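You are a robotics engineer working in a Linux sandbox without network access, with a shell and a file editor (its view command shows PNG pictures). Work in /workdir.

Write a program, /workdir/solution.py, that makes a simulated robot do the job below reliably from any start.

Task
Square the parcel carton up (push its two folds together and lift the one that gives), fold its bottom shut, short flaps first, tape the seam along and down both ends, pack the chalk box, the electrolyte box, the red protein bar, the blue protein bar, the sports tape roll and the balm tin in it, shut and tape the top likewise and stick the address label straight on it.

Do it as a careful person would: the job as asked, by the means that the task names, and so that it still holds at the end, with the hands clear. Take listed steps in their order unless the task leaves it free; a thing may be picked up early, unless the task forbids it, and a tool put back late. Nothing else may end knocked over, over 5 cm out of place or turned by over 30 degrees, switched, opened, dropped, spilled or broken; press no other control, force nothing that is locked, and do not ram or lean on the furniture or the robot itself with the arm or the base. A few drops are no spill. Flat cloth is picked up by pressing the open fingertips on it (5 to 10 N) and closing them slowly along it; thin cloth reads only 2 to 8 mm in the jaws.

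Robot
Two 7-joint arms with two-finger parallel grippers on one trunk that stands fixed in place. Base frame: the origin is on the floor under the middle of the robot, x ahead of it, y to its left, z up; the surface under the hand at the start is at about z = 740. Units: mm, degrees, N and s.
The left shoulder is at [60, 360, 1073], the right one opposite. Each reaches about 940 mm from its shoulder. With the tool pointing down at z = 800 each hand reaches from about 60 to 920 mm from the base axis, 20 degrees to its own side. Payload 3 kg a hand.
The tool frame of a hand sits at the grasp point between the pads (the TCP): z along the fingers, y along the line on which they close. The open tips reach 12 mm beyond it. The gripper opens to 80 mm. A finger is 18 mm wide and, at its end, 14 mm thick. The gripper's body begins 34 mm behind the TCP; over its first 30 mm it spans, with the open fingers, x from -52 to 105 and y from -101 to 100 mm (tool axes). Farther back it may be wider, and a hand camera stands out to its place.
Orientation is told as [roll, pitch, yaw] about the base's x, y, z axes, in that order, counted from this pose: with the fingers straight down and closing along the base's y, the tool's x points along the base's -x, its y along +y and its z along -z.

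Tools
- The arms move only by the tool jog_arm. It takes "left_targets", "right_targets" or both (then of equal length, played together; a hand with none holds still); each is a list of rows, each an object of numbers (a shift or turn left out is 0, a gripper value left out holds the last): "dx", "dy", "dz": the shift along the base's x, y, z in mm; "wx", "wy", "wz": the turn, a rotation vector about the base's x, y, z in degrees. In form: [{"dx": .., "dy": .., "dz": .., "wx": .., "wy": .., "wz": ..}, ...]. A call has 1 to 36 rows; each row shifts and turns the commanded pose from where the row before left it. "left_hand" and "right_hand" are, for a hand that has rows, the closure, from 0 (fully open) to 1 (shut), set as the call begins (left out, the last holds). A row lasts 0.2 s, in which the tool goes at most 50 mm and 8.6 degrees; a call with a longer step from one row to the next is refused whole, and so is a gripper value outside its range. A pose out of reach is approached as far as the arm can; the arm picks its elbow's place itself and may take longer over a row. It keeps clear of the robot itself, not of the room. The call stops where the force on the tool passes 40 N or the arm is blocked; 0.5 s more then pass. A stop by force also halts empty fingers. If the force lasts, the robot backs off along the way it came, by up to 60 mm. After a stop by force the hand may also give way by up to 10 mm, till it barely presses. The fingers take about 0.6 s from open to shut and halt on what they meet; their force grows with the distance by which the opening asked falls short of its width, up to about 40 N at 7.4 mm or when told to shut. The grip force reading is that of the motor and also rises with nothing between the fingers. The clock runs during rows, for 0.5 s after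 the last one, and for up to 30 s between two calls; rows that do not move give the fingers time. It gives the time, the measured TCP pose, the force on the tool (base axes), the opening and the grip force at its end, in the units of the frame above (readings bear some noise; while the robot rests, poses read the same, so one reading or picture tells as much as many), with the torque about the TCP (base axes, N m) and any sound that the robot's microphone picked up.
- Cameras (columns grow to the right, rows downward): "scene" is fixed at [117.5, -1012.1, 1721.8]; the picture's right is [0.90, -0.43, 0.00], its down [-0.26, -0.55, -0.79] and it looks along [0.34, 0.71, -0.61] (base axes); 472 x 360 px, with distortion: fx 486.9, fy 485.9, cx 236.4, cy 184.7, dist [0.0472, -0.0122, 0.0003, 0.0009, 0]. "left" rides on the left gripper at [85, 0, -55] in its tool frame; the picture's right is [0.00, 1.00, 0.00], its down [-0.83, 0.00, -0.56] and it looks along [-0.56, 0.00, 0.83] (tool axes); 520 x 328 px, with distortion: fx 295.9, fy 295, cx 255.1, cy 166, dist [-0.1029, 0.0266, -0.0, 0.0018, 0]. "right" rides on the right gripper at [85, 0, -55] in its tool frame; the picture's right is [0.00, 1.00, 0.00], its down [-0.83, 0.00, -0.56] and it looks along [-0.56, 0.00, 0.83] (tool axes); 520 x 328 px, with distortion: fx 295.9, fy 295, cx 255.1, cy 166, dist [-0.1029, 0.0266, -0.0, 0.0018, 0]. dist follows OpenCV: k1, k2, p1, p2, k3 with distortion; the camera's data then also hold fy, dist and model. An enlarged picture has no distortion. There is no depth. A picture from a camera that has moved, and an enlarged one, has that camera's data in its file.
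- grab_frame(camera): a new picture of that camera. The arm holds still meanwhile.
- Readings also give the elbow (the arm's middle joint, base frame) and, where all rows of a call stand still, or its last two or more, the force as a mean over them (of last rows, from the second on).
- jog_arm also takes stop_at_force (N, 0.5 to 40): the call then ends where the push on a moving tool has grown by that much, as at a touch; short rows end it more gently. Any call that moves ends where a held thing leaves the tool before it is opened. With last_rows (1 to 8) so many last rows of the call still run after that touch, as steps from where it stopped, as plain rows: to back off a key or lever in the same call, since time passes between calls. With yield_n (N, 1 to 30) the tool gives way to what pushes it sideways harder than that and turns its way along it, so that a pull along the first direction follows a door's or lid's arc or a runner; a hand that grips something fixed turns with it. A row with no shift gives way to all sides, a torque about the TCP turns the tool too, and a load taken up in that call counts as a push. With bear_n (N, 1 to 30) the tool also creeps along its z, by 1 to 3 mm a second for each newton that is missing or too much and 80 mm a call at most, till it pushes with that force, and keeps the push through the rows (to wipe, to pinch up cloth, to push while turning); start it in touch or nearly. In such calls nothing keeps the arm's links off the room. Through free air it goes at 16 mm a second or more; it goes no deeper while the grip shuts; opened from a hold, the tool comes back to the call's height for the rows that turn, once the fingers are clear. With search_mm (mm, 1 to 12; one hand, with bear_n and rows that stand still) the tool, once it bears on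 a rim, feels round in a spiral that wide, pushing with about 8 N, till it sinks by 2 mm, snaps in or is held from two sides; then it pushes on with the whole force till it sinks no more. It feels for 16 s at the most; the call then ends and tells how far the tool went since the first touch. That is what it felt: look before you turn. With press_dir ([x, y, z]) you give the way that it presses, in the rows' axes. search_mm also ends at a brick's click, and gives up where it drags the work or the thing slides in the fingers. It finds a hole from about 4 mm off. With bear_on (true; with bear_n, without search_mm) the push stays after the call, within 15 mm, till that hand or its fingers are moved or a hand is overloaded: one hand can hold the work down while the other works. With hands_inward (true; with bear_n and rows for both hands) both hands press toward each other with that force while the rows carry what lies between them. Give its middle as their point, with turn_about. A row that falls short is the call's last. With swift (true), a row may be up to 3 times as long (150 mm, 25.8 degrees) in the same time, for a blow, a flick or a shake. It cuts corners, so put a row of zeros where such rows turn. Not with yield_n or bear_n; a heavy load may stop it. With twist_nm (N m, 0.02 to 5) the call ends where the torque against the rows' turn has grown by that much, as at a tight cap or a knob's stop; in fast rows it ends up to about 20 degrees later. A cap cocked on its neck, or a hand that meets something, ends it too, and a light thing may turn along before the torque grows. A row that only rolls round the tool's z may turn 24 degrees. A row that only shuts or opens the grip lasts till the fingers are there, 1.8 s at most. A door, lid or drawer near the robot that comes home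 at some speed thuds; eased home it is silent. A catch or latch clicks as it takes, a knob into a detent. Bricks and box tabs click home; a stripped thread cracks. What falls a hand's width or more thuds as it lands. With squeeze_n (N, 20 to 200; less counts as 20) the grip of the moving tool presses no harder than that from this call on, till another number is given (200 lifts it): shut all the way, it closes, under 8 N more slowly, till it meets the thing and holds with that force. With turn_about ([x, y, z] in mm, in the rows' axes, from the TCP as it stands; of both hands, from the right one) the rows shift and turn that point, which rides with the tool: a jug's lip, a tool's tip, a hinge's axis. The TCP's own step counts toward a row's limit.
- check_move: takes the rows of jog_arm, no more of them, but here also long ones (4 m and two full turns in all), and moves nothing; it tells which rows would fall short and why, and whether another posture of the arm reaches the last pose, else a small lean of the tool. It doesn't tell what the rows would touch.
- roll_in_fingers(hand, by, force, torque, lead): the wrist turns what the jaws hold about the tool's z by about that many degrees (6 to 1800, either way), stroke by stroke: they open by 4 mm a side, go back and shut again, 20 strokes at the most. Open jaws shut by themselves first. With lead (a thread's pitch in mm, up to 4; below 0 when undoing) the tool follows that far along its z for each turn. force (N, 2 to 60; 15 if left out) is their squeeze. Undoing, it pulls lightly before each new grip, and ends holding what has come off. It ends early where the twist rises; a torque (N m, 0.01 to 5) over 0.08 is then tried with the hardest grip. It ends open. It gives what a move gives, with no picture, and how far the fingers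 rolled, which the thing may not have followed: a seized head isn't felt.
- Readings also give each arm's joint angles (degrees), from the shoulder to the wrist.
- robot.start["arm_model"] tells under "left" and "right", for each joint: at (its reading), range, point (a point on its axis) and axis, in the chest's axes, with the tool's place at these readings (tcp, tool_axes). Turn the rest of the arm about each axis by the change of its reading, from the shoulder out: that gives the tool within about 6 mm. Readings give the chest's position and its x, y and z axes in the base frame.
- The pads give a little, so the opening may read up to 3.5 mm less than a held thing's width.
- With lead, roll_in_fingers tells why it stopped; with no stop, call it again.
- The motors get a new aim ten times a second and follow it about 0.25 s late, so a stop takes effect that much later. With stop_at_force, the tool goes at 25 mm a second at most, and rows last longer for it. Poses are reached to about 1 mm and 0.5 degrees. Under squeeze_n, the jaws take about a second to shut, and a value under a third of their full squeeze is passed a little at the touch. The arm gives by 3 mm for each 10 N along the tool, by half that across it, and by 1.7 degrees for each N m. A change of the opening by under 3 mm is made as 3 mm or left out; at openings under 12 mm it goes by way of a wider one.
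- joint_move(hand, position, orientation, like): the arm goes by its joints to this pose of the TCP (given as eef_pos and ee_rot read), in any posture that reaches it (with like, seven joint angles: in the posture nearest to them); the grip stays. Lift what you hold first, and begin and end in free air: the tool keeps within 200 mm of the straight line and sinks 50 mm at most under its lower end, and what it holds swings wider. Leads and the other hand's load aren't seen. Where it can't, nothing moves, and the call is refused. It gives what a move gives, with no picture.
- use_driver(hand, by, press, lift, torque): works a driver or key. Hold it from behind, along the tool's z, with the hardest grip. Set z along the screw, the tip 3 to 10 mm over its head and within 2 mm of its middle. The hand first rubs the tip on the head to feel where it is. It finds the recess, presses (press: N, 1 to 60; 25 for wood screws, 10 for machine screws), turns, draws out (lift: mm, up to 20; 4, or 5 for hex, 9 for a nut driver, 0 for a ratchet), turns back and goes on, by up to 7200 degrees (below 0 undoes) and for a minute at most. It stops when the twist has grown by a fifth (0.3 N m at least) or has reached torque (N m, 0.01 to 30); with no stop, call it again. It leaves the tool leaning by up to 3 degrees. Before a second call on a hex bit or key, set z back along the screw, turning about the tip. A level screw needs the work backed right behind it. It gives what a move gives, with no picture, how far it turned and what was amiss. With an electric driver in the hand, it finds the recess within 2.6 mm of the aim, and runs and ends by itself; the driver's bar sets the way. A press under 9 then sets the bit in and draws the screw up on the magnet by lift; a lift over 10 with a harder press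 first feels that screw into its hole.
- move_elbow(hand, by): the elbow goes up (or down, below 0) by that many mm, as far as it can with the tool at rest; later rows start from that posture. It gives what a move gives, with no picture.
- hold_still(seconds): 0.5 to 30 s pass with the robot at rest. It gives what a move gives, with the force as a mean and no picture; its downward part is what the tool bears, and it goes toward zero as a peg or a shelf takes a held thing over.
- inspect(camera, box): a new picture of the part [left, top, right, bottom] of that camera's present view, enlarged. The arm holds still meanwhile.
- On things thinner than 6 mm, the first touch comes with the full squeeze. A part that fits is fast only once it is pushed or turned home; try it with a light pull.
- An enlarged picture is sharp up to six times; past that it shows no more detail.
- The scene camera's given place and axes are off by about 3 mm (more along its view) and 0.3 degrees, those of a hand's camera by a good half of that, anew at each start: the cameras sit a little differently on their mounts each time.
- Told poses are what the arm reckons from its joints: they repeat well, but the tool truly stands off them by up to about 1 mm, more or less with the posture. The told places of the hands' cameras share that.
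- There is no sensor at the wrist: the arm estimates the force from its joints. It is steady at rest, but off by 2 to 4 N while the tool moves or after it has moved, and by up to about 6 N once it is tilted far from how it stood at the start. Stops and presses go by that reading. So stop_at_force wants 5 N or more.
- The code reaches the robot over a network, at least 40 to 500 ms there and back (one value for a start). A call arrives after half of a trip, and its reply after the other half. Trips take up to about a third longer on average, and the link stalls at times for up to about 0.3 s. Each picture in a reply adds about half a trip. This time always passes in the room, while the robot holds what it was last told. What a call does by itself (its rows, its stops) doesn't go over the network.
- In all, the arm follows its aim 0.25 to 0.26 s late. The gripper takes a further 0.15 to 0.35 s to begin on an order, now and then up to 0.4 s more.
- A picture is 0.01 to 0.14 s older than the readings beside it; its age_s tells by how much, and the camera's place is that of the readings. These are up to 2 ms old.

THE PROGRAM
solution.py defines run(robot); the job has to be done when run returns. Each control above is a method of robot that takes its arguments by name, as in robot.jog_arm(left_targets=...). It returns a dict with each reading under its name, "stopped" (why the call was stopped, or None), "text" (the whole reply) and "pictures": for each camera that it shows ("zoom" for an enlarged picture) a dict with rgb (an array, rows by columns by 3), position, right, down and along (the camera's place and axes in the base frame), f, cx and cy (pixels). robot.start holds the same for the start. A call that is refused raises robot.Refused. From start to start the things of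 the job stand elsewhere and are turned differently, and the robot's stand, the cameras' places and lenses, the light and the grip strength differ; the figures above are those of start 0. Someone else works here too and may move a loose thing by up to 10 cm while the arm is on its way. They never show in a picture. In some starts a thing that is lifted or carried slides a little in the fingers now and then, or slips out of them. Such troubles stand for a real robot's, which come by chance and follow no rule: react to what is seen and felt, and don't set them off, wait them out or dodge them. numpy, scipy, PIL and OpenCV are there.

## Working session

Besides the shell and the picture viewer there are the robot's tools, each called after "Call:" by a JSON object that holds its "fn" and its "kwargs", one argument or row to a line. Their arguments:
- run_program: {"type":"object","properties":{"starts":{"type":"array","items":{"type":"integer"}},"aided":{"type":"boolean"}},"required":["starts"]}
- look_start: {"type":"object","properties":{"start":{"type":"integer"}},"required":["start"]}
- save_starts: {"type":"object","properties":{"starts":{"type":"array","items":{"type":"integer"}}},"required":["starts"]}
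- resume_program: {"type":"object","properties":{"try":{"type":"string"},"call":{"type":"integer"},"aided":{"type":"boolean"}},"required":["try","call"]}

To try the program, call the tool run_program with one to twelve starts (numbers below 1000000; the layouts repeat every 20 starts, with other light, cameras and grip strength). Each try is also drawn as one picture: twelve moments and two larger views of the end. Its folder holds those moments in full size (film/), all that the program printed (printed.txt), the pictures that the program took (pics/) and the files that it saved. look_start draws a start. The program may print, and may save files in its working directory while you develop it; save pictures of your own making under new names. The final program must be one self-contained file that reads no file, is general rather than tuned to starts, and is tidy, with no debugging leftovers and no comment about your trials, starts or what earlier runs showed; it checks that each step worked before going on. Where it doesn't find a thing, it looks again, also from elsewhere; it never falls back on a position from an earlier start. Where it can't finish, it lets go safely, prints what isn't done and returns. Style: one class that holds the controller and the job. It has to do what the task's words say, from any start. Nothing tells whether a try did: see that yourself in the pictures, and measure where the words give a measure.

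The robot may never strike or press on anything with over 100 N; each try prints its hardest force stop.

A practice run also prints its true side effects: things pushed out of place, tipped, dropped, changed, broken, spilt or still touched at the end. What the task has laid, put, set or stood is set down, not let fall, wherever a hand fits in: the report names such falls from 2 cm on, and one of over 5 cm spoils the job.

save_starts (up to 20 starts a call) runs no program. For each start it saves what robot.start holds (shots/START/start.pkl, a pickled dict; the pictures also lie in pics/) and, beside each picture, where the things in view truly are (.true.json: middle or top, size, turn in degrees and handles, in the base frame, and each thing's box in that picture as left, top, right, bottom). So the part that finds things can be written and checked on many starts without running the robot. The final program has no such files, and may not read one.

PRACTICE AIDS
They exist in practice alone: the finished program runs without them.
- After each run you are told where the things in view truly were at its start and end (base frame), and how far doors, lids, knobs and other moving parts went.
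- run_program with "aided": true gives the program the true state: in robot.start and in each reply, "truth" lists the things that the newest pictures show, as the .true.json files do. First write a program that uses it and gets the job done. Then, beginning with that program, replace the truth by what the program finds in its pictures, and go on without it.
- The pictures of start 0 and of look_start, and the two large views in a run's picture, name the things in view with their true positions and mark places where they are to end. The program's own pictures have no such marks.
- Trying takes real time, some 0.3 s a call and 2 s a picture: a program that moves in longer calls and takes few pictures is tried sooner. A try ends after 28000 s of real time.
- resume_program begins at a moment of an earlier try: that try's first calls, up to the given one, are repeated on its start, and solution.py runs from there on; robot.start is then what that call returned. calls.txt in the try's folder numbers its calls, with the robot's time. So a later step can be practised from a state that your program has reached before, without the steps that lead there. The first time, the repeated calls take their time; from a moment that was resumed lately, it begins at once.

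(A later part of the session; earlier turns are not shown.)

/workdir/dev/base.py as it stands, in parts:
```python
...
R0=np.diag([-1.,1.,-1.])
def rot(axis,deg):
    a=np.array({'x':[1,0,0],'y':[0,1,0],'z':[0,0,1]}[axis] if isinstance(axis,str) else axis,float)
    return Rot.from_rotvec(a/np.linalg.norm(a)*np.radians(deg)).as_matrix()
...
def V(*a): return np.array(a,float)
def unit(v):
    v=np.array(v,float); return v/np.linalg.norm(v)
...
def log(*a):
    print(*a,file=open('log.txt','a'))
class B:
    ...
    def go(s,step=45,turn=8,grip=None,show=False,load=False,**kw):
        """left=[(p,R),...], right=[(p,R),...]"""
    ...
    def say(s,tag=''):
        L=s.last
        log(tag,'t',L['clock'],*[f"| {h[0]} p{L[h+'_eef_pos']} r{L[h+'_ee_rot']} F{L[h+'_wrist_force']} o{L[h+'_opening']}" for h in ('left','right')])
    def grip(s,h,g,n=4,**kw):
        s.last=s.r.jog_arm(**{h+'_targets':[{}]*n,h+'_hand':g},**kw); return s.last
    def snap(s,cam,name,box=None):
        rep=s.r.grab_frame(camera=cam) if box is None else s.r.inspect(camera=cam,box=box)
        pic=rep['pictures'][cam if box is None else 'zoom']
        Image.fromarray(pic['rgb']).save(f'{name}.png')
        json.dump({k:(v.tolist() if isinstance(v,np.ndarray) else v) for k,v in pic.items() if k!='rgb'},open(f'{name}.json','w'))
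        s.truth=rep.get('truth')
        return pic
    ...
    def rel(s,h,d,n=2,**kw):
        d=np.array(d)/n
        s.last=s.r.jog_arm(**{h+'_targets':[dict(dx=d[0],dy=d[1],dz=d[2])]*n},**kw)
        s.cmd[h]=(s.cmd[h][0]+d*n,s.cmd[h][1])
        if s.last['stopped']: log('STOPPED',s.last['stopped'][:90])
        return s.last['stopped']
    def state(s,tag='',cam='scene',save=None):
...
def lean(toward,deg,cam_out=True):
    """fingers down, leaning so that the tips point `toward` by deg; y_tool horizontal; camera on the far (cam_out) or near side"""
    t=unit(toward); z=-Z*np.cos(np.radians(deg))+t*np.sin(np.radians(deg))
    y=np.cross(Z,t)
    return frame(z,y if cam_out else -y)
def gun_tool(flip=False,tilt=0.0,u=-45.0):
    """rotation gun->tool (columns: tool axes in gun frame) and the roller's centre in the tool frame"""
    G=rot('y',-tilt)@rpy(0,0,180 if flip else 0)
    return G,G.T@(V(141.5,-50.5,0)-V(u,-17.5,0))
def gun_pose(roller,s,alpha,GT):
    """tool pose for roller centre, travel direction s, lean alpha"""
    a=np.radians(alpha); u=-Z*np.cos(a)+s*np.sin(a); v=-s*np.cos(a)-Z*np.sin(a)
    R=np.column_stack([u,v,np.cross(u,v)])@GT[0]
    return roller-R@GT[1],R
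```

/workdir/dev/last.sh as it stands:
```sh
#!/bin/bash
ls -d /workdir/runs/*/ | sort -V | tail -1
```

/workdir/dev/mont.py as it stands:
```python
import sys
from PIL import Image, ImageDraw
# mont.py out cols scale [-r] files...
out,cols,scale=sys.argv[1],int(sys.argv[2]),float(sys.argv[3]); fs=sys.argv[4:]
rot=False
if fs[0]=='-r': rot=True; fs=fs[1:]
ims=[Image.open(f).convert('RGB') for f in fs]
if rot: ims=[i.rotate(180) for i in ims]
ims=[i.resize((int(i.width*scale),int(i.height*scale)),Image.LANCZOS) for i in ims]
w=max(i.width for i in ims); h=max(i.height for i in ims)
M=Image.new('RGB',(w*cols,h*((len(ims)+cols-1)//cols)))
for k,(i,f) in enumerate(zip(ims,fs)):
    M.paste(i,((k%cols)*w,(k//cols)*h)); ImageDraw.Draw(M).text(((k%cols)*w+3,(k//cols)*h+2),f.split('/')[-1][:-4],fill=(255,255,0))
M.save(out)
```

Call:
{"fn": "run_program", "kwargs": {
  "starts": [19],
  "aided": true
}}

```text
start 19: the program ran to its end; ended at 88 s after 96 calls; force stops 0; side effects: none; picture: runs/013_start19/film.png
truly, at the start (base frame, mm): parcel carton middle [531.0, 112.0, 742.0], turned -79.0 degrees; chalk box middle [749.0, 205.0, 757.0], turned -147.0 degrees; parcel carton inside top [488.0, 103.0, 828.0], turned -79.0 degrees; electrolyte box middle [423.0, 409.0, 753.0], turned 93.0 degrees; red protein bar middle [402.0, 268.0, 749.0], turned -124.0 degrees; blue protein bar middle [639.0, 383.0, 749.0], turned -178.0 degrees; sports tape roll middle [336.0, 393.0, 752.0], turned -133.0 degrees; balm tin middle [533.0, 442.0, 751.0], turned 87.0 degrees; address label middle [655.0, -490.0, 815.0], turned -85.0 degrees; parcel carton back wall middle [565.0, -55.0, 752.0], turned to 178.0 degrees (shut 90.0, open 0.0); parcel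 carton back top flap middle [657.0, -36.0, 752.0], turned to 0.0 degrees (shut 90.0, open 0.0); parcel carton right wall middle [572.0, -89.0, 745.0], turned to 2.0 degrees (shut 90.0, open 0.0); parcel carton right top flap middle [660.0, -71.0, 745.0], turned to -0.0 degrees (shut 90.0, open 0.0); parcel carton back bottom flap middle [473.0, -73.0, 752.0], turned to 0.0 degrees (shut 90.0, open 0.0); parcel carton right bottom flap middle [483.0, -107.0, 745.0], turned to -0.0 degrees (shut 90.0, open 0.0); leaflet middle [839.0, -98.0, 873.0], turned -92.0 degrees
truly, at the end (base frame, mm): parcel carton middle [531.0, 112.0, 742.0], turned -79.0 degrees; chalk box middle [749.0, 205.0, 757.0], turned -147.0 degrees; electrolyte box middle [423.0, 409.0, 753.0], turned 93.0 degrees; red protein bar middle [402.0, 268.0, 749.0], turned -124.0 degrees; blue protein bar middle [639.0, 383.0, 749.0], turned -178.0 degrees; sports tape roll middle [336.0, 393.0, 752.0], turned -133.0 degrees; balm tin middle [533.0, 442.0, 751.0], turned 87.0 degrees; address label middle [655.0, -490.0, 815.0], turned -85.0 degrees; red tape gun middle [547.0, -327.0, 769.0], turned -4.0 degrees; parcel carton right bottom flap middle [483.0, -107.0, 745.0], turned to -0.0 degrees (shut 90.0, open 0.0); parcel carton back bottom flap middle [473.0, -73.0, 752.0], turned to 0.0 degrees (shut 90.0, open 0.0); label feeder middle [681.0, -488.0, 777.0], turned -85.0 degrees; parcel carton right wall middle [572.0, -89.0, 745.0], turned to 2.0 degrees (shut 90.0, open 0.0); parcel carton back wall middle [565.0, -55.0, 752.0], turned to 178.0 degrees (shut 90.0, open 0.0); parcel carton left bottom flap middle [436.0, 129.0, 749.0], turned to 0.0 degrees (shut 90.0, open 0.0); parcel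 carton left wall middle [524.0, 146.0, 749.0], turned to 2.0 degrees (shut 90.0, open 0.0)
truly, parts that move: parcel carton back wall turns from 90 (shut) to 0 (open) degrees: 178 at the start, 178 to 178 on the way, 178 at the end; parcel carton back top flap turns from 90 (shut) to 0 (open) degrees: 0 at the start, 0 to 0 on the way, 0 at the end; parcel carton right wall turns from 90 (shut) to 0 (open) degrees: 2 at the start, 2 to 2 on the way, 2 at the end; parcel carton right top flap turns from 90 (shut) to 0 (open) degrees: -0 at the start, -0 to -0 on the way, -0 at the end; parcel carton back bottom flap turns from 90 (shut) to 0 (open) degrees: 0 at the start, 0 to 0 on the way, 0 at the end; parcel carton right bottom flap turns from 90 (shut) to 0 (open) degrees: -0 at the start, -0 to -0 on the way, -0 at the end; parcel carton left bottom flap turns from 90 (shut) to 0 (open) degrees: 0 at the start, 0 to 0 on the way, 0 at the end; parcel carton left wall turns from 90 (shut) to 0 (open) degrees: 2 at the start, 2 to 2 on the way, 2 at the end
```

```bash
cd /workdir; cat $(dev/last.sh)/log.txt
```

```text
--- u=-45 [545.0, -326.0, 769.0] -4.0 0 [[451.0, -337.0, 769.0]] p [499.1, -339.8, 769.5] F [-2.0, -0.6, -0.1] T [0.0, -0.18, -0.16] o 52.1 0.0
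gripped [545.0, -326.0, 769.0] -4.0 0 [[451.0, -337.0, 769.0]] p [499.1, -339.8, 769.4] F [-2.0, 0.7, -0.4] T [-0.4, -0.57, -0.31] o 22.0 42.6
up0 [545.0, -326.0, 779.0] -4.0 0 [[451.0, -337.0, 779.0]] p [499.1, -340.6, 779.8] F [-0.2, -0.7, -3.5] T [-0.03, 0.26, -0.24] o 22.0 43.2
up1 [545.0, -326.0, 789.0] -4.0 0 [[451.0, -337.0, 789.0]] p [498.7, -339.9, 789.0] F [0.3, 1.7, -4.0] T [-0.21, 0.32, -0.02] o 22.0 43.2
up2 [545.0, -326.0, 799.0] -4.0 0 [[451.0, -336.0, 799.0]] p [498.7, -339.7, 799.8] F [-0.5, 0.5, -5.3] T [-0.04, 0.14, -0.25] o 22.0 43.5
up3 [545.0, -325.0, 809.0] -4.0 0 [[451.0, -336.0, 809.0]] p [498.9, -339.7, 809.3] F [-0.4, -0.9, -5.1] T [-0.05, 0.37, -0.01] o 22.0 43.0
up4 [545.0, -326.0, 819.0] -4.0 0 [[450.0, -337.0, 819.0]] p [498.1, -340.0, 819.5] F [0.3, 0.1, -5.0] T [-0.28, 0.46, -0.09] o 22.0 42.9
up5 [545.0, -326.0, 829.0] -4.0 0 [[451.0, -337.0, 829.0]] p [498.6, -339.9, 829.7] F [1.1, 0.3, -5.5] T [-0.09, 0.34, -0.04] o 22.0 42.9
up6 [545.0, -326.0, 839.0] -4.0 0 [[451.0, -337.0, 839.0]] p [498.5, -340.0, 839.1] F [1.3, 2.3, -4.3] T [-0.38, 0.25, -0.06] o 22.0 43.2
up7 [545.0, -326.0, 849.0] -4.0 0 [[450.0, -337.0, 849.0]] p [498.4, -339.9, 849.3] F [-0.8, 1.8, -4.1] T [-0.15, 0.17, -0.1] o 22.0 43.5
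held [545.0, -326.0, 849.0] -4.0 0 [[451.0, -336.0, 849.0]] p [498.5, -340.0, 849.3] F [-0.9, 1.8, -4.0] T [-0.16, 0.16, -0.1] o 22.0 43.5
end [545.0, -326.0, 769.0] -4.0 0 [[451.0, -336.0, 769.0]] p [498.6, -339.7, 829.3] F [-0.5, 1.6, -2.7] T [-0.12, -0.05, -0.11] o 52.1 0.0
--- u=-35 [545.0, -326.0, 769.0] -4.0 0 [[451.0, -336.0, 769.0]] p [508.2, -340.5, 764.2] F [-0.3, -1.0, 0.4] T [0.26, 0.19, -0.15] o 52.1 0.0
gripped [545.0, -326.0, 769.0] -4.0 0 [[451.0, -336.0, 769.0]] p [508.2, -340.6, 764.2] F [0.1, 0.8, 0.1] T [-0.02, 0.42, -0.19] o 22.0 43.0
up0 [545.0, -326.0, 778.0] -4.0 0 [[451.0, -337.0, 779.0]] p [508.2, -340.9, 773.1] F [1.5, 0.9, -3.4] T [-0.17, 0.44, -0.18] o 22.0 42.8
up1 [545.0, -325.0, 789.0] -4.0 0 [[451.0, -336.0, 789.0]] p [508.2, -340.0, 783.9] F [-1.5, 0.8, -3.8] T [-0.22, 0.09, 0.0] o 22.0 42.7
up2 [546.0, -326.0, 799.0] -4.0 0 [[452.0, -336.0, 799.0]] p [509.0, -340.4, 793.9] F [0.0, 1.8, -3.7] T [-0.15, 0.42, 0.0] o 22.0 42.9
up3 [546.0, -326.0, 809.0] -4.0 0 [[451.0, -337.0, 809.0]] p [508.3, -340.5, 804.1] F [-1.6, 0.0, -6.2] T [-0.11, 0.17, -0.01] o 22.0 43.3
up4 [545.0, -325.0, 819.0] -4.0 0 [[451.0, -336.0, 819.0]] p [508.4, -340.5, 814.2] F [-2.2, 1.8, -3.8] T [-0.24, 0.0, -0.12] o 22.0 42.7
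up5 [546.0, -326.0, 829.0] -4.0 0 [[452.0, -336.0, 829.0]] p [509.2, -340.4, 824.1] F [-1.0, 1.1, -5.6] T [-0.29, 0.07, -0.07] o 22.0 42.8
up6 [546.0, -326.0, 839.0] -4.0 0 [[451.0, -337.0, 839.0]] p [508.6, -340.8, 834.2] F [-0.4, 0.9, -5.5] T [-0.15, 0.25, -0.07] o 22.0 43.6
up7 [546.0, -326.0, 849.0] -4.0 0 [[451.0, -337.0, 849.0]] p [508.5, -340.4, 844.0] F [-1.5, 0.6, -4.1] T [-0.17, 0.24, -0.05] o 22.0 43.3
held [546.0, -326.0, 849.0] -4.0 0 [[451.0, -337.0, 849.0]] p [508.5, -340.5, 844.0] F [-1.6, 0.5, -4.0] T [-0.17, 0.24, -0.02] o 22.0 43.3
end [546.0, -327.0, 769.0] -4.0 0 [[451.0, -338.0, 769.0]] p [508.3, -341.9, 823.4] F [0.9, 1.2, -0.6] T [-0.11, 0.1, -0.39] o 52.1 0.1
--- u=-93 [546.0, -327.0, 769.0] -4.0 0 [[451.0, -338.0, 769.0]] p [451.3, -337.8, 769.8] F [-0.9, 1.0, 0.0] T [-0.14, -0.05, 0.09] o 52.1 0.0
gripped [546.0, -327.0, 769.0] -4.0 0 [[451.0, -338.0, 769.0]] p [451.2, -337.9, 769.8] F [-0.8, 0.5, 0.1] T [-0.02, 0.03, 0.13] o 22.0 43.3
up0 [546.0, -328.0, 779.0] -4.0 0 [[452.0, -338.0, 779.0]] p [451.1, -337.4, 779.3] F [0.2, 1.7, -3.6] T [-0.24, 0.48, -0.25] o 22.0 42.8
up1 [546.0, -327.0, 789.0] -4.0 0 [[451.0, -338.0, 789.0]] p [451.0, -337.8, 789.6] F [0.6, 2.2, -5.8] T [-0.38, 0.67, -0.08] o 22.0 42.7
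up2 [546.0, -327.0, 799.0] -4.0 0 [[451.0, -338.0, 799.0]] p [451.1, -338.3, 799.8] F [-0.6, 2.4, -5.8] T [-0.22, 0.33, -0.03] o 22.0 42.8
up3 [546.0, -327.0, 808.0] -4.0 0 [[452.0, -338.0, 809.0]] p [451.5, -338.1, 809.4] F [-0.5, 2.6, -2.8] T [-0.31, 0.48, -0.12] o 22.0 43.5
up4 [546.0, -327.0, 818.0] -4.0 0 [[451.0, -338.0, 819.0]] p [451.1, -337.9, 819.7] F [-1.5, 3.0, -3.5] T [-0.37, 0.36, -0.19] o 22.0 43.2
up5 [546.0, -328.0, 828.0] -4.0 0 [[451.0, -338.0, 829.0]] p [451.2, -338.6, 829.5] F [-1.1, 0.8, -4.5] T [-0.16, 0.35, -0.21] o 22.0 43.0
up6 [545.0, -327.0, 838.0] -4.0 1 [[451.0, -338.0, 839.0]] p [450.9, -338.2, 839.7] F [-0.4, 0.4, -5.5] T [-0.15, 0.47, -0.16] o 22.0 42.9
up7 [546.0, -327.0, 848.0] -4.0 1 [[452.0, -338.0, 849.0]] p [451.7, -338.1, 849.1] F [0.7, 2.2, -6.5] T [-0.25, 0.59, -0.14] o 22.0 43.4
held [546.0, -327.0, 848.0] -4.0 1 [[452.0, -338.0, 849.0]] p [451.6, -338.0, 849.2] F [0.4, 2.3, -6.2] T [-0.25, 0.58, -0.16] o 22.0 43.7
end [547.0, -327.0, 769.0] -4.0 0 [[452.0, -338.0, 769.0]] p [450.7, -338.5, 828.8] F [-0.3, 0.3, -1.9] T [-0.07, 0.03, -0.02] o 52.1 0.0
```

```bash
cd /workdir
cat > dev/e1.py <<'EOF'
def run(robot):
    b=B(robot)
    g=V(545,-326,769); G=rot('z',-4); GT=gun_tool()
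    p=g+G@V(-45,-17.5,0); R=G@GT[0]
    RL=lean(V(0,-1,0),32)
    b.go(right=(p+Z*100,R),left=(V(550,200,850),RL),grip={'right':0.35,'left':0.3})
    b.go(right=(p,R),left=(V(550,200,775),RL),step=20)
    b.go(left=(V(550,200,755),RL),step=1,stop_at_force=6); b.rel('left',-Z*2)
    b.grip('right',1.0,n=6)
    b.go(right=(p+Z*120,R),step=8)
    b.say('lifted')
    s=V(0,1,0)
    p1,R1=gun_pose(V(550,-100,850),s,-10,GT)
    n=unit([1,0,-1])
    b.go(right=[(V(500,-300,1050),R0),(V(540,-250,1070),rot(n,-60)@R0),(V(560,-150,1070),rot(n,-120)@R0),(p1,R1)],show=True,step=30,turn=6)
    b.snap('right','g2'); T=b.state(None,save='s0'); log(T.get('red tape gun'))
    b.snap('left','l0'); log([t for t in b.truth if 'tape' in t['name'] and 'sports' not in t['name']])
    b.go(right=gun_pose(V(550,-100,778),s,-10,GT),step=15)
    b.last=robot.hold_still(seconds=1); b.say('above')
    b.go(right=gun_pose(V(550,-100,750),s,-10,GT),step=1,stop_at_force=6,show=True)
    b.rel('right',-Z*1); b.say('pressed')
    b.snap('left','l1')
    for k in range(6):
        b.rel('right',s*25,n=5); b.say(f'drag{k}'); log(b.last['right_ft_torque'],b.last['text'].split('\n')[-1][:80] if 'sound' in b.last['text'] else '')
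    b.snap('left','l2'); b.snap('right','g3'); b.state('dragged',save='s1')
    b.rel('right',Z*30,n=6); b.say('up')
    b.snap('left','l3'); b.snap('right','g4'); b.state('dragged',save='s2'); b.snap('scene','s2z',[170,130,370,290])
    log([t for t in b.truth if 'tape' in t['name'] and 'sports' not in t['name']])
EOF
cat dev/base.py dev/e1.py > solution.py
```

```text
(no output)
```

Call:
{"fn": "run_program", "kwargs": {
  "starts": [19],
  "aided": true
}}

```text
start 19: the program ran to its end; ended at 49 s after 30 calls; force stops 0; side effects: starter left top is still touched; parcel gun is still touched; picture: runs/014_start19/film.png
truly, at the start (base frame, mm): parcel carton middle [531.0, 112.0, 742.0], turned -79.0 degrees; chalk box middle [749.0, 205.0, 757.0], turned -147.0 degrees; parcel carton inside top [488.0, 103.0, 828.0], turned -79.0 degrees; electrolyte box middle [423.0, 409.0, 753.0], turned 93.0 degrees; red protein bar middle [402.0, 268.0, 749.0], turned -124.0 degrees; blue protein bar middle [639.0, 383.0, 749.0], turned -178.0 degrees; sports tape roll middle [336.0, 393.0, 752.0], turned -133.0 degrees; balm tin middle [533.0, 442.0, 751.0], turned 87.0 degrees; address label middle [655.0, -490.0, 815.0], turned -85.0 degrees; parcel carton back wall middle [565.0, -55.0, 752.0], turned to 178.0 degrees (shut 90.0, open 0.0); parcel carton back top flap middle [657.0, -36.0, 752.0], turned to 0.0 degrees (shut 90.0, open 0.0); parcel carton right wall middle [572.0, -89.0, 745.0], turned to 2.0 degrees (shut 90.0, open 0.0); parcel carton right top flap middle [660.0, -71.0, 745.0], turned to -0.0 degrees (shut 90.0, open 0.0); parcel carton back bottom flap middle [473.0, -73.0, 752.0], turned to 0.0 degrees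 (shut 90.0, open 0.0); parcel carton right bottom flap middle [483.0, -107.0, 745.0], turned to -0.0 degrees (shut 90.0, open 0.0); leaflet middle [839.0, -98.0, 873.0], turned -92.0 degrees
truly, at the end (base frame, mm): parcel carton middle [531.0, 112.0, 742.0], turned -79.0 degrees; chalk box middle [749.0, 205.0, 757.0], turned -147.0 degrees; parcel carton inside top [488.0, 103.0, 828.0], turned -79.0 degrees; red protein bar middle [402.0, 268.0, 749.0], turned -124.0 degrees; sports tape roll middle [336.0, 393.0, 752.0], turned -133.0 degrees; address label middle [655.0, -490.0, 815.0], turned -85.0 degrees; parcel carton left wall middle [524.0, 146.0, 749.0], turned to 2.0 degrees (shut 90.0, open 0.0); red tape gun middle [549.0, 26.0, 942.0], turned -92.0 degrees; parcel carton left top flap middle [613.0, 164.0, 748.0], turned to 0.3 degrees (shut 90.0, open 0.0); parcel carton front top flap middle [623.0, 130.0, 742.0], turned to -0.0 degrees (shut 90.0, open 0.0); parcel carton left bottom flap middle [436.0, 129.0, 749.0], turned to 0.0 degrees (shut 90.0, open 0.0); parcel carton front bottom flap middle [439.0, 93.0, 742.0], turned to 0.0 degrees (shut 90.0, open 0.0); parcel carton back wall middle [565.0, -55.0, 752.0], turned to 178.0 degrees (shut 90.0, open 0.0); parcel carton back top flap middle [657.0, -36.0, 752.0], turned to 0.0 degrees (shut 90.0, open 0.0); parcel carton back bottom flap middle [473.0, -73.0, 752.0], turned to 0.0 degrees (shut 90.0, open 0.0); parcel carton right wall middle [572.0, -89.0, 745.0], turned to 2.0 degrees (shut 90.0, open 0.0)
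truly, parts that move: parcel carton back wall turns from 90 (shut) to 0 (open) degrees: 178 at the start, 178 to 178 on the way, 178 at the end; parcel carton back top flap turns from 90 (shut) to 0 (open) degrees: 0 at the start, 0 to 0 on the way, 0 at the end; parcel carton right wall turns from 90 (shut) to 0 (open) degrees: 2 at the start, 2 to 2 on the way, 2 at the end; parcel carton right top flap turns from 90 (shut) to 0 (open) degrees: -0 at the start, -0 to -0 on the way, -0 at the end; parcel carton back bottom flap turns from 90 (shut) to 0 (open) degrees: 0 at the start, 0 to 0 on the way, 0 at the end; parcel carton right bottom flap turns from 90 (shut) to 0 (open) degrees: -0 at the start, -0 to -0 on the way, -0 at the end; parcel carton left wall turns from 90 (shut) to 0 (open) degrees: 2 at the start, 2 to 2 on the way, 2 at the end; parcel carton left top flap turns from 90 (shut) to 0 (open) degrees: 0 at the start, 0 to 0.3 on the way, 0.3 at the end
```

```bash
cd /workdir; D=$(dev/last.sh); cat $D/log.txt; python3 dev/mont.py /tmp/m.png 3 1.0 $D/{g2,g3,g4,l1,l2,l3,s0,s2,s2z}.png
```

```text
STOPPED stopped in row 15 (left hand): the force on the tool changed by as much as was asked; the 
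lifted t 15.8 | l p[550.0, 200.6, 763.8] r[0.3, -32.1, -90.0] F[0.8, 0.2, 4.4] o55.9 | r p[498.6, -340.7, 888.9] r[-0.2, 0.0, -4.0] F[-0.7, 2.8, -5.5] o22.0
 t 24.9 | l p[550.2, 200.6, 763.8] r[0.3, -32.1, -90.1] F[-0.3, -0.8, 5.2] o55.9 | r p[550.8, -100.0, 1038.2] r[89.7, 79.9, -90.3] F[1.1, 3.6, -4.0] o22.0
{'name': 'red tape gun', 'centre': [550.0, -125.0, 997.0], 'size': [307.0, 125.0, 58.0], 'yaw': -92.0, 'tilt': 90, 'foot_top_z': [834.0, 1159.0], 'handles': [[551.0, -91.0, 1086.0]]}
[{'name': 'red tape gun', 'centre': [550.0, -125.0, 997.0], 'size': [307.0, 125.0, 58.0], 'yaw': -92.0, 'tilt': 90, 'foot_top_z': [834.0, 1159.0], 'handles': [[551.0, -91.0, 1086.0]]}]
above t 29.2 | l p[550.3, 200.6, 763.8] r[0.3, -32.1, -90.1] F[0.0, -1.2, 5.2] o55.9 | r p[549.5, -99.7, 967.8] r[89.6, 80.0, -90.4] F[-1.5, 1.3, -3.9] o22.0
STOPPED stopped in row 16 (right hand): the force on the tool changed by as much as was asked; the
 t 33.2 | l p[550.3, 200.6, 764.0] r[0.1, -32.1, -90.0] F[0.6, -1.0, 0.9] o55.9 | r p[549.3, -99.5, 955.2] r[89.2, 80.0, -90.7] F[-0.2, 1.3, -3.9] o22.0
pressed t 34.2 | l p[550.3, 200.6, 764.0] r[0.1, -32.1, -90.0] F[0.7, -1.4, 0.9] o55.9 | r p[549.5, -99.5, 955.1] r[89.9, 80.0, -90.0] F[-0.1, 1.3, -1.1] o22.0
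drag0 t 36.2 | l p[550.4, 200.6, 764.5] r[0.2, -32.1, -90.1] F[0.9, -1.9, 2.3] o55.9 | r p[549.8, -74.3, 954.9] r[90.9, 79.8, -89.1] F[-0.5, 1.3, 2.3] o22.0
[0.16, -0.08, -0.31] 
drag1 t 37.9 | l p[550.3, 200.6, 764.2] r[0.2, -32.1, -90.1] F[1.2, -1.7, 1.2] o55.9 | r p[549.6, -49.3, 955.1] r[90.5, 79.7, -89.5] F[-1.7, 2.3, 1.8] o22.0
[0.05, -0.18, -0.31] 
drag2 t 39.6 | l p[550.3, 200.6, 764.0] r[0.1, -32.1, -90.0] F[1.1, -1.2, 0.6] o55.9 | r p[550.3, -24.8, 955.2] r[90.8, 79.8, -89.3] F[-1.1, 0.3, 3.6] o22.0
[-0.05, -0.13, -0.02] 
drag3 t 41.3 | l p[550.2, 200.5, 764.0] r[0.1, -32.1, -90.0] F[0.5, -1.4, 0.9] o55.9 | r p[550.0, 0.8, 955.1] r[90.9, 79.8, -89.2] F[0.1, 0.5, 2.5] o22.0
[0.06, -0.21, -0.23] 
drag4 t 43.0 | l p[550.2, 200.6, 764.0] r[0.1, -32.1, -90.0] F[0.6, -1.3, 0.7] o55.9 | r p[549.4, 25.4, 955.3] r[91.0, 79.7, -89.0] F[-0.2, -0.4, 1.7] o22.0
[0.04, -0.31, 0.04] 
drag5 t 44.6 | l p[550.2, 200.5, 764.1] r[0.1, -32.1, -90.0] F[0.5, -1.4, 0.9] o55.9 | r p[549.6, 50.8, 955.2] r[90.8, 79.9, -89.2] F[-0.4, 2.7, 2.4] o22.0
[0.13, -0.19, -0.51] 
dragged c [531.0, 112.0, 742.0] -79.0 0 kw=178.0 ltf=0.3 lw=2.0 rw=2.0 FL [0, -1, 1] FR [0, 3, 2]
up t 47.6 | l p[550.3, 200.6, 764.0] r[0.1, -32.1, -90.0] F[0.5, -1.1, 0.7] o55.9 | r p[550.2, 50.6, 984.0] r[89.5, 80.0, -90.5] F[0.4, 1.0, -6.1] o22.0
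dragged c [531.0, 112.0, 742.0] -79.0 0 kw=178.0 ltf=0.3 lw=2.0 rw=2.0 FL [0, -1, 1] FR [0, 1, -6]
[{'name': 'red tape gun', 'centre': [549.0, 26.0, 942.0], 'size': [307.0, 125.0, 58.0], 'yaw': -92.0, 'tilt': 90, 'foot_top_z': [780.0, 1104.0], 'handles': [[550.0, 59.0, 1031.0]]}]
```

View /tmp/m.png

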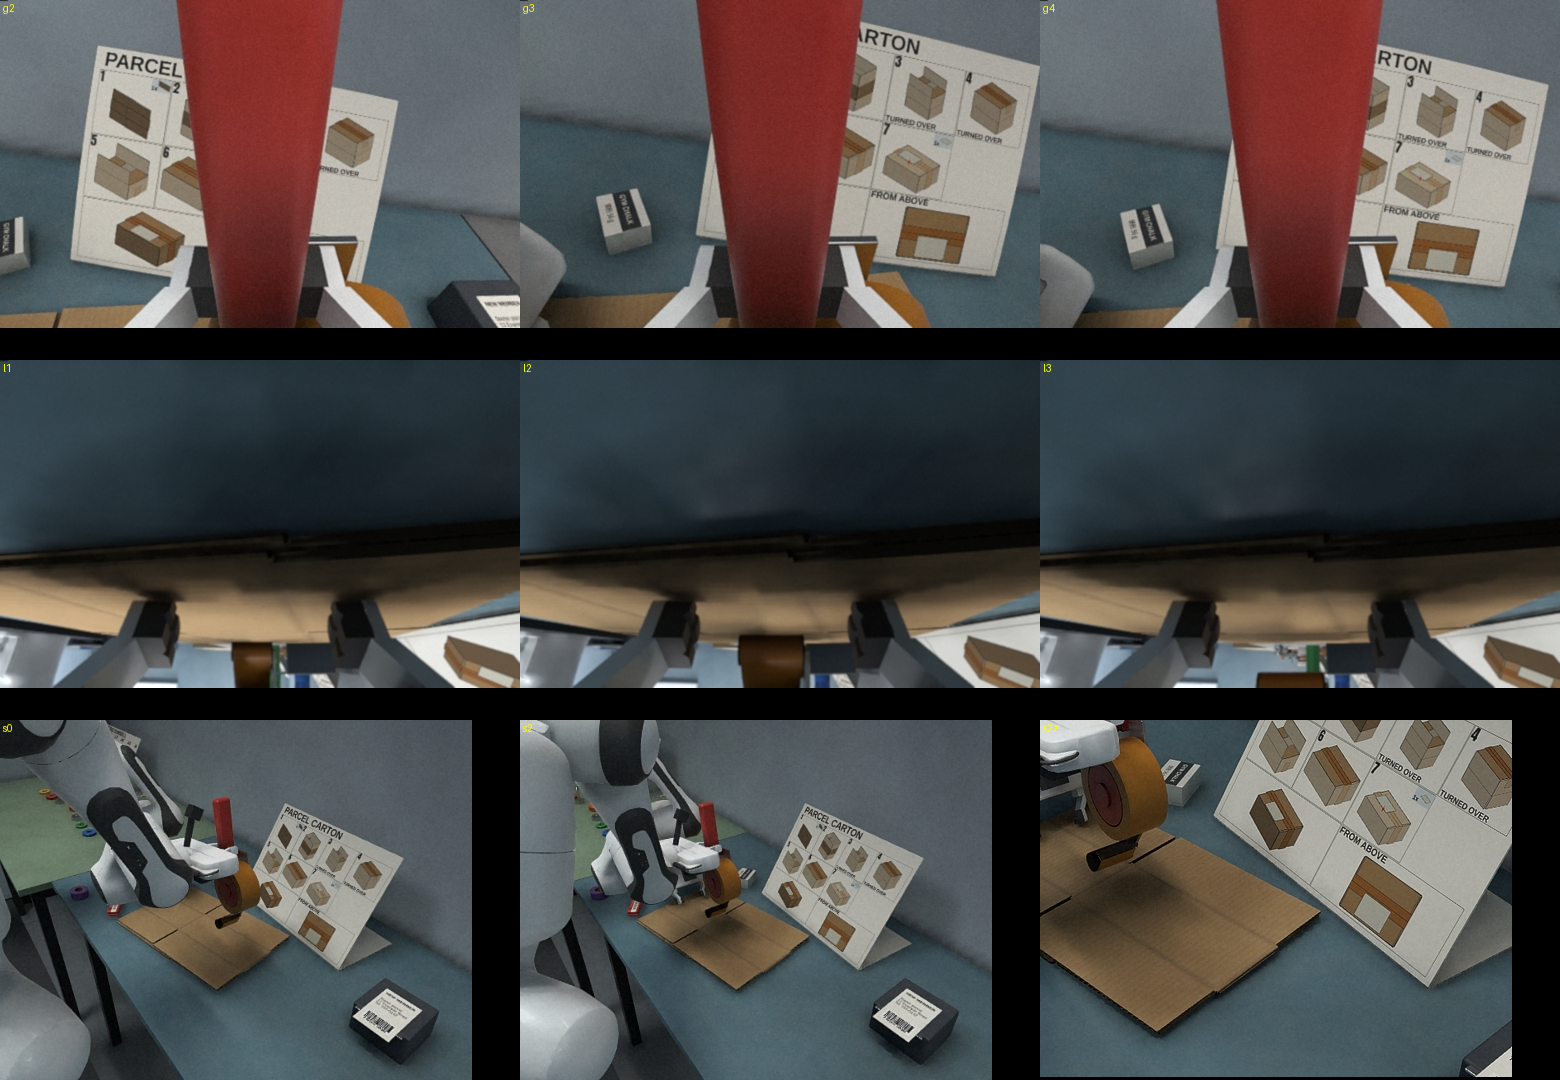

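```bash
cd /workdir; ls runs/002_start1 runs/003_start4 runs/004_start4; ls /tmp/*.png
```

```text
runs/002_start1:
pics

runs/003_start4:
calls.txt
feeder.json
feeder.png
feeder_z.json
feeder_z.png
film
film.png
gun_top.json
gun_top.png
gun_top_z.json
gun_top_z.png
leaf.json
leaf.png
leaf0.json
leaf0.png
leaf1.json
leaf1.png
leaf2.json
leaf2.png
leaf3.json
leaf3.png
pics
printed.txt
solution.py

runs/004_start4:
c0.json
c0.png
c0z.json
c0z.png
c1.json
c1.png
c1z.json
c1z.png
c2.json
c2.png
c2z.json
c2z.png
c3.json
c3.png
calls.txt
film
film.png
n0.json
n0.png
n0z.json
n0z.png
n1.json
n1.png
n1z.json
n1z.png
n2.json
n2.png
n2z.json
n2z.png
n3.json
n3.png
n3z.json
n3z.png
n4.json
n4.png
n4z.json
n4z.png
n5.json
n5.png
n5z.json
n5z.png
pics
printed.txt
solution.py
truth.json
/tmp/a.png
/tmp/b.png
/tmp/m.png
/tmp/s0.png
/tmp/scene_0.png
/tmp/scene_1.png
```

```bash
cd /workdir; D=runs/004_start4; python3 dev/mont.py /tmp/m.png 3 1.0 $D/{n0z,n1z,n2z,n3z,n4z,n5z}.png runs/003_start4/{gun_top,gun_top_z}.png
```

```text
(no output)
```

View /tmp/m.png

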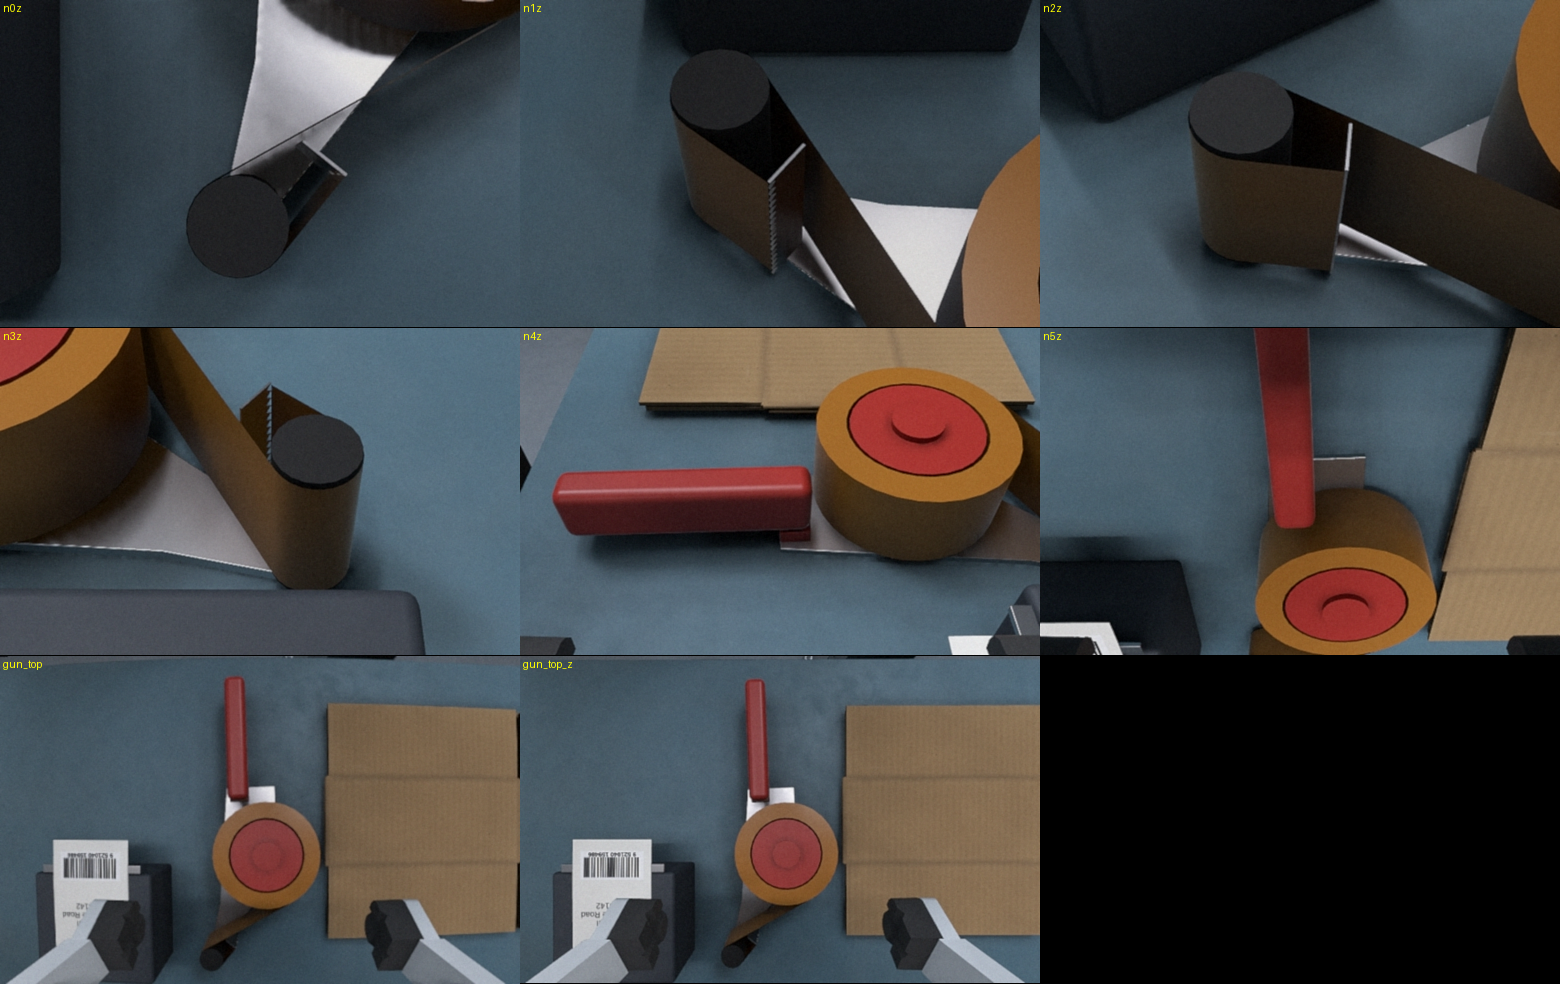

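```bash
cd /workdir; cat runs/014_start19/calls.txt | cut -c1-150 | head -20
cat > dev/e1.py <<'EOF'
def run(robot):
    b=B(robot); GT=gun_tool(); s=V(0,1,0)
    for i,(x,al,extra,d) in enumerate([(500,-10,4,1),(520,-10,2,-1),(540,-35,2,1),(560,25,2,1),(580,45,2,1)]):
        y0=-100 if d>0 else 0
        b.go(right=gun_pose(V(x,y0,810),s,al,GT),step=20,turn=5)
        b.go(right=gun_pose(V(x,y0,775),s,al,GT),step=15)
        b.go(right=gun_pose(V(x,y0,750),s,al,GT),step=1,stop_at_force=7)
        b.rel('right',-Z*(extra+1)); b.say(f'pressed {i}')
        for k in range(3):
            b.rel('right',s*25*d,n=5); log(b.last['right_wrist_force'],b.last['right_ft_torque'],b.last['right_opening'],[l for l in b.last['text'].split('\n') if 'sound' in l])
        b.snap('scene',f'a{i}',[150,150,310,270])
        b.rel('right',Z*30,n=6); log('up',b.last['right_wrist_force'])
        b.snap('scene',f'b{i}',[150,150,310,270])
        log([(t['name'],t.get('centre'),t.get('yaw'),t.get('tilt')) for t in b.truth if 'tape' in t['name'] and 'sports' not in t['name']])
EOF
cat dev/base.py dev/e1.py > solution.py
```

```text
1 3.3 s jog_arm
2 4.9 s jog_arm
3 8.6 s jog_arm
4 9.6 s jog_arm
5 11.9 s jog_arm
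6 15.8 s jog_arm
7 23.6 s jog_arm
8 24.9 s jog_arm
9 25.1 s grab_frame
10 25.4 s grab_frame
11 25.7 s grab_frame
12 27.6 s jog_arm
13 29.2 s hold_still
14 33.2 s jog_arm
15 34.2 s jog_arm
16 34.4 s grab_frame
17 36.2 s jog_arm
18 37.9 s jog_arm
19 39.6 s jog_arm
20 41.3 s jog_arm
```

Call:
{"fn": "resume_program", "kwargs": {
  "try": "014_start19",
  "call": 8,
  "aided": true
}}

```text
start 19: the program ran to its end; ended at 102 s after 50 calls; force stops 0; side effects: parcel gun is still touched; picture: runs/015_start19/film.png
truly, at the start (base frame, mm): parcel carton middle [531.0, 112.0, 742.0], turned -79.0 degrees; chalk box middle [749.0, 205.0, 757.0], turned -147.0 degrees; parcel carton inside top [488.0, 103.0, 828.0], turned -79.0 degrees; electrolyte box middle [423.0, 409.0, 753.0], turned 93.0 degrees; red protein bar middle [402.0, 268.0, 749.0], turned -124.0 degrees; blue protein bar middle [639.0, 383.0, 749.0], turned -178.0 degrees; sports tape roll middle [336.0, 393.0, 752.0], turned -133.0 degrees; balm tin middle [533.0, 442.0, 751.0], turned 87.0 degrees; address label middle [655.0, -490.0, 815.0], turned -85.0 degrees; parcel carton back wall middle [565.0, -55.0, 752.0], turned to 178.0 degrees (shut 90.0, open 0.0); parcel carton back top flap middle [657.0, -36.0, 752.0], turned to 0.0 degrees (shut 90.0, open 0.0); parcel carton right wall middle [572.0, -89.0, 745.0], turned to 2.0 degrees (shut 90.0, open 0.0); parcel carton right top flap middle [660.0, -71.0, 745.0], turned to -0.0 degrees (shut 90.0, open 0.0); parcel carton back bottom flap middle [473.0, -73.0, 752.0], turned to 0.0 degrees (shut 90.0, open 0.0); parcel carton right bottom flap middle [483.0, -107.0, 745.0], turned to -0.0 degrees (shut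 90.0, open 0.0); leaflet middle [839.0, -98.0, 873.0], turned -92.0 degrees
truly, at the end (base frame, mm): parcel carton middle [532.0, 112.0, 742.0], turned -79.0 degrees; chalk box middle [749.0, 205.0, 757.0], turned -147.0 degrees; electrolyte box middle [423.0, 409.0, 753.0], turned 93.0 degrees; red protein bar middle [402.0, 268.0, 749.0], turned -124.0 degrees; blue protein bar middle [639.0, 383.0, 749.0], turned -178.0 degrees; sports tape roll middle [336.0, 393.0, 752.0], turned -133.0 degrees; balm tin middle [533.0, 442.0, 751.0], turned 87.0 degrees; address label middle [655.0, -490.0, 815.0], turned -85.0 degrees; parcel carton left wall middle [525.0, 147.0, 749.0], turned to 2.0 degrees (shut 90.0, open 0.0); red tape gun middle [579.0, -161.0, 855.0], turned 92.0 degrees; parcel carton left top flap middle [614.0, 164.0, 748.0], turned to 0.4 degrees (shut 90.0, open 0.0); parcel carton front top flap middle [624.0, 130.0, 742.0], turned to -0.0 degrees (shut 90.0, open 0.0); parcel carton left bottom flap middle [437.0, 130.0, 749.0], turned to 0.0 degrees (shut 90.0, open 0.0); parcel carton front bottom flap middle [440.0, 94.0, 742.0], turned to 0.0 degrees (shut 90.0, open 0.0); parcel carton right wall middle [571.0, -89.0, 745.0], turned to 2.0 degrees (shut 90.0, open 0.0); parcel carton back wall middle [565.0, -54.0, 752.0], turned to 178.0 degrees (shut 90.0, open 0.0)
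truly, parts that move: parcel carton back wall turns from 90 (shut) to 0 (open) degrees: 178 at the start, 178 to 178 on the way, 178 at the end; parcel carton back top flap turns from 90 (shut) to 0 (open) degrees: 0 at the start, 0 to 0 on the way, 0 at the end; parcel carton right wall turns from 90 (shut) to 0 (open) degrees: 2 at the start, 2 to 2 on the way, 2 at the end; parcel carton right top flap turns from 90 (shut) to 0 (open) degrees: -0 at the start, -0 to -0 on the way, -0 at the end; parcel carton back bottom flap turns from 90 (shut) to 0 (open) degrees: 0 at the start, 0 to 0.4 on the way, 0.4 at the end; parcel carton right bottom flap turns from 90 (shut) to 0 (open) degrees: -0 at the start, -0 to -0 on the way, -0 at the end; parcel carton left wall turns from 90 (shut) to 0 (open) degrees: 2 at the start, 2 to 2 on the way, 2 at the end; parcel carton left top flap turns from 90 (shut) to 0 (open) degrees: 0 at the start, 0 to 0.4 on the way, 0.4 at the end
```

```bash
cd /workdir; D=$(dev/last.sh); cat $D/log.txt; python3 dev/mont.py /tmp/m.png 4 0.8 $D/{a0,b0,a1,b1,a2,b2,a3,b3,a4,b4}.png
```

```text
STOPPED stopped in row 13 (right hand): the force on the tool changed by as much as was asked; the
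pressed 0 t 32.1 | l p[550.3, 200.6, 765.8] r[0.2, -32.1, -90.1] F[-0.3, -1.3, 4.5] o55.9 | r p[500.5, -99.7, 954.2] r[90.3, 79.8, -89.7] F[-0.4, 2.0, 8.4] o22.0
[-0.1, -0.6, 8.3] [0.11, -0.23, -0.13] 22.0 []
[0.3, 1.2, 7.4] [0.07, -0.4, -0.43] 22.0 []
[-0.7, -0.8, 12.0] [-0.09, 0.08, -0.15] 22.0 []
up [0.2, -0.7, -6.2]
[('red tape gun', [499.0, -51.0, 939.0], -92.0, 90)]
STOPPED stopped in row 14 (right hand): the force on the tool changed by as much as was asked; the
pressed 1 t 46.4 | l p[550.3, 200.6, 764.2] r[0.1, -32.1, -90.0] F[0.3, -0.8, -0.1] o55.9 | r p[520.2, -0.0, 955.3] r[90.5, 80.1, -89.5] F[-2.2, 2.8, 3.6] o22.0
[0.8, 3.0, 2.4] [0.48, -0.08, -0.48] 22.0 []
[-0.3, 2.5, 2.3] [0.42, -0.29, -0.18] 22.0 []
[0.0, 2.1, 4.6] [0.32, -0.11, -0.11] 22.0 []
up [-0.8, 1.5, -6.6]
[('red tape gun', [519.0, -100.0, 940.0], -90.0, 90)]
STOPPED stopped in row 15 (right hand): the force on the tool changed by as much as was asked; the
pressed 2 t 62.0 | l p[550.1, 200.5, 766.3] r[0.2, -32.1, -90.1] F[0.0, 0.1, 2.9] o55.9 | r p[540.0, -19.9, 935.0] r[90.1, 54.0, -90.0] F[-0.6, 2.9, 1.3] o22.0
[-1.1, 1.8, 3.7] [-0.41, 0.14, -0.24] 22.0 []
[-0.9, 1.5, 2.7] [-0.28, -0.03, -0.25] 22.0 []
[-1.3, -1.2, 3.2] [-0.46, -0.14, 0.04] 22.0 []
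up [1.2, 3.4, -5.6]
[('red tape gun', [539.0, 15.0, 936.0], -90.0, 90)]
STOPPED stopped in row 16 (right hand): the force on the tool changed by as much as was asked; the
pressed 3 t 79.2 | l p[550.2, 200.5, 767.1] r[0.2, -32.1, -90.1] F[-0.2, -1.0, 3.1] o55.9 | r p[560.3, -208.7, 916.9] r[-90.2, 63.6, 89.5] F[0.6, 0.5, 2.6] o22.0
[0.6, 0.2, 2.8] [1.0, -0.4, -0.16] 22.0 []
[-0.6, 1.7, 2.6] [0.96, -0.09, -0.16] 22.0 []
[0.0, -1.4, 2.7] [1.0, -0.05, 0.25] 22.0 []
up [-1.8, 1.2, -6.1]
[('red tape gun', [559.0, -130.0, 897.0], 90.0, 90)]
STOPPED stopped in row 15 (right hand): the force on the tool changed by as much as was asked; the
pressed 4 t 94.8 | l p[550.7, 200.5, 768.7] r[0.1, -32.1, -90.1] F[-2.0, -0.7, 5.7] o55.9 | r p[580.5, -256.5, 870.8] r[-89.5, 44.4, 90.5] F[-0.7, -0.6, 1.8] o22.0
[-0.6, -0.1, 11.6] [0.65, 0.17, -0.17] 22.0 []
[-0.5, -7.8, 20.4] [-0.59, 0.04, 0.0] 22.0 []
[-0.9, -7.3, 21.7] [-0.14, -0.06, -0.02] 22.0 []
up [0.3, 1.8, -5.9]
[('red tape gun', [579.0, -161.0, 855.0], 92.0, 89)]
```

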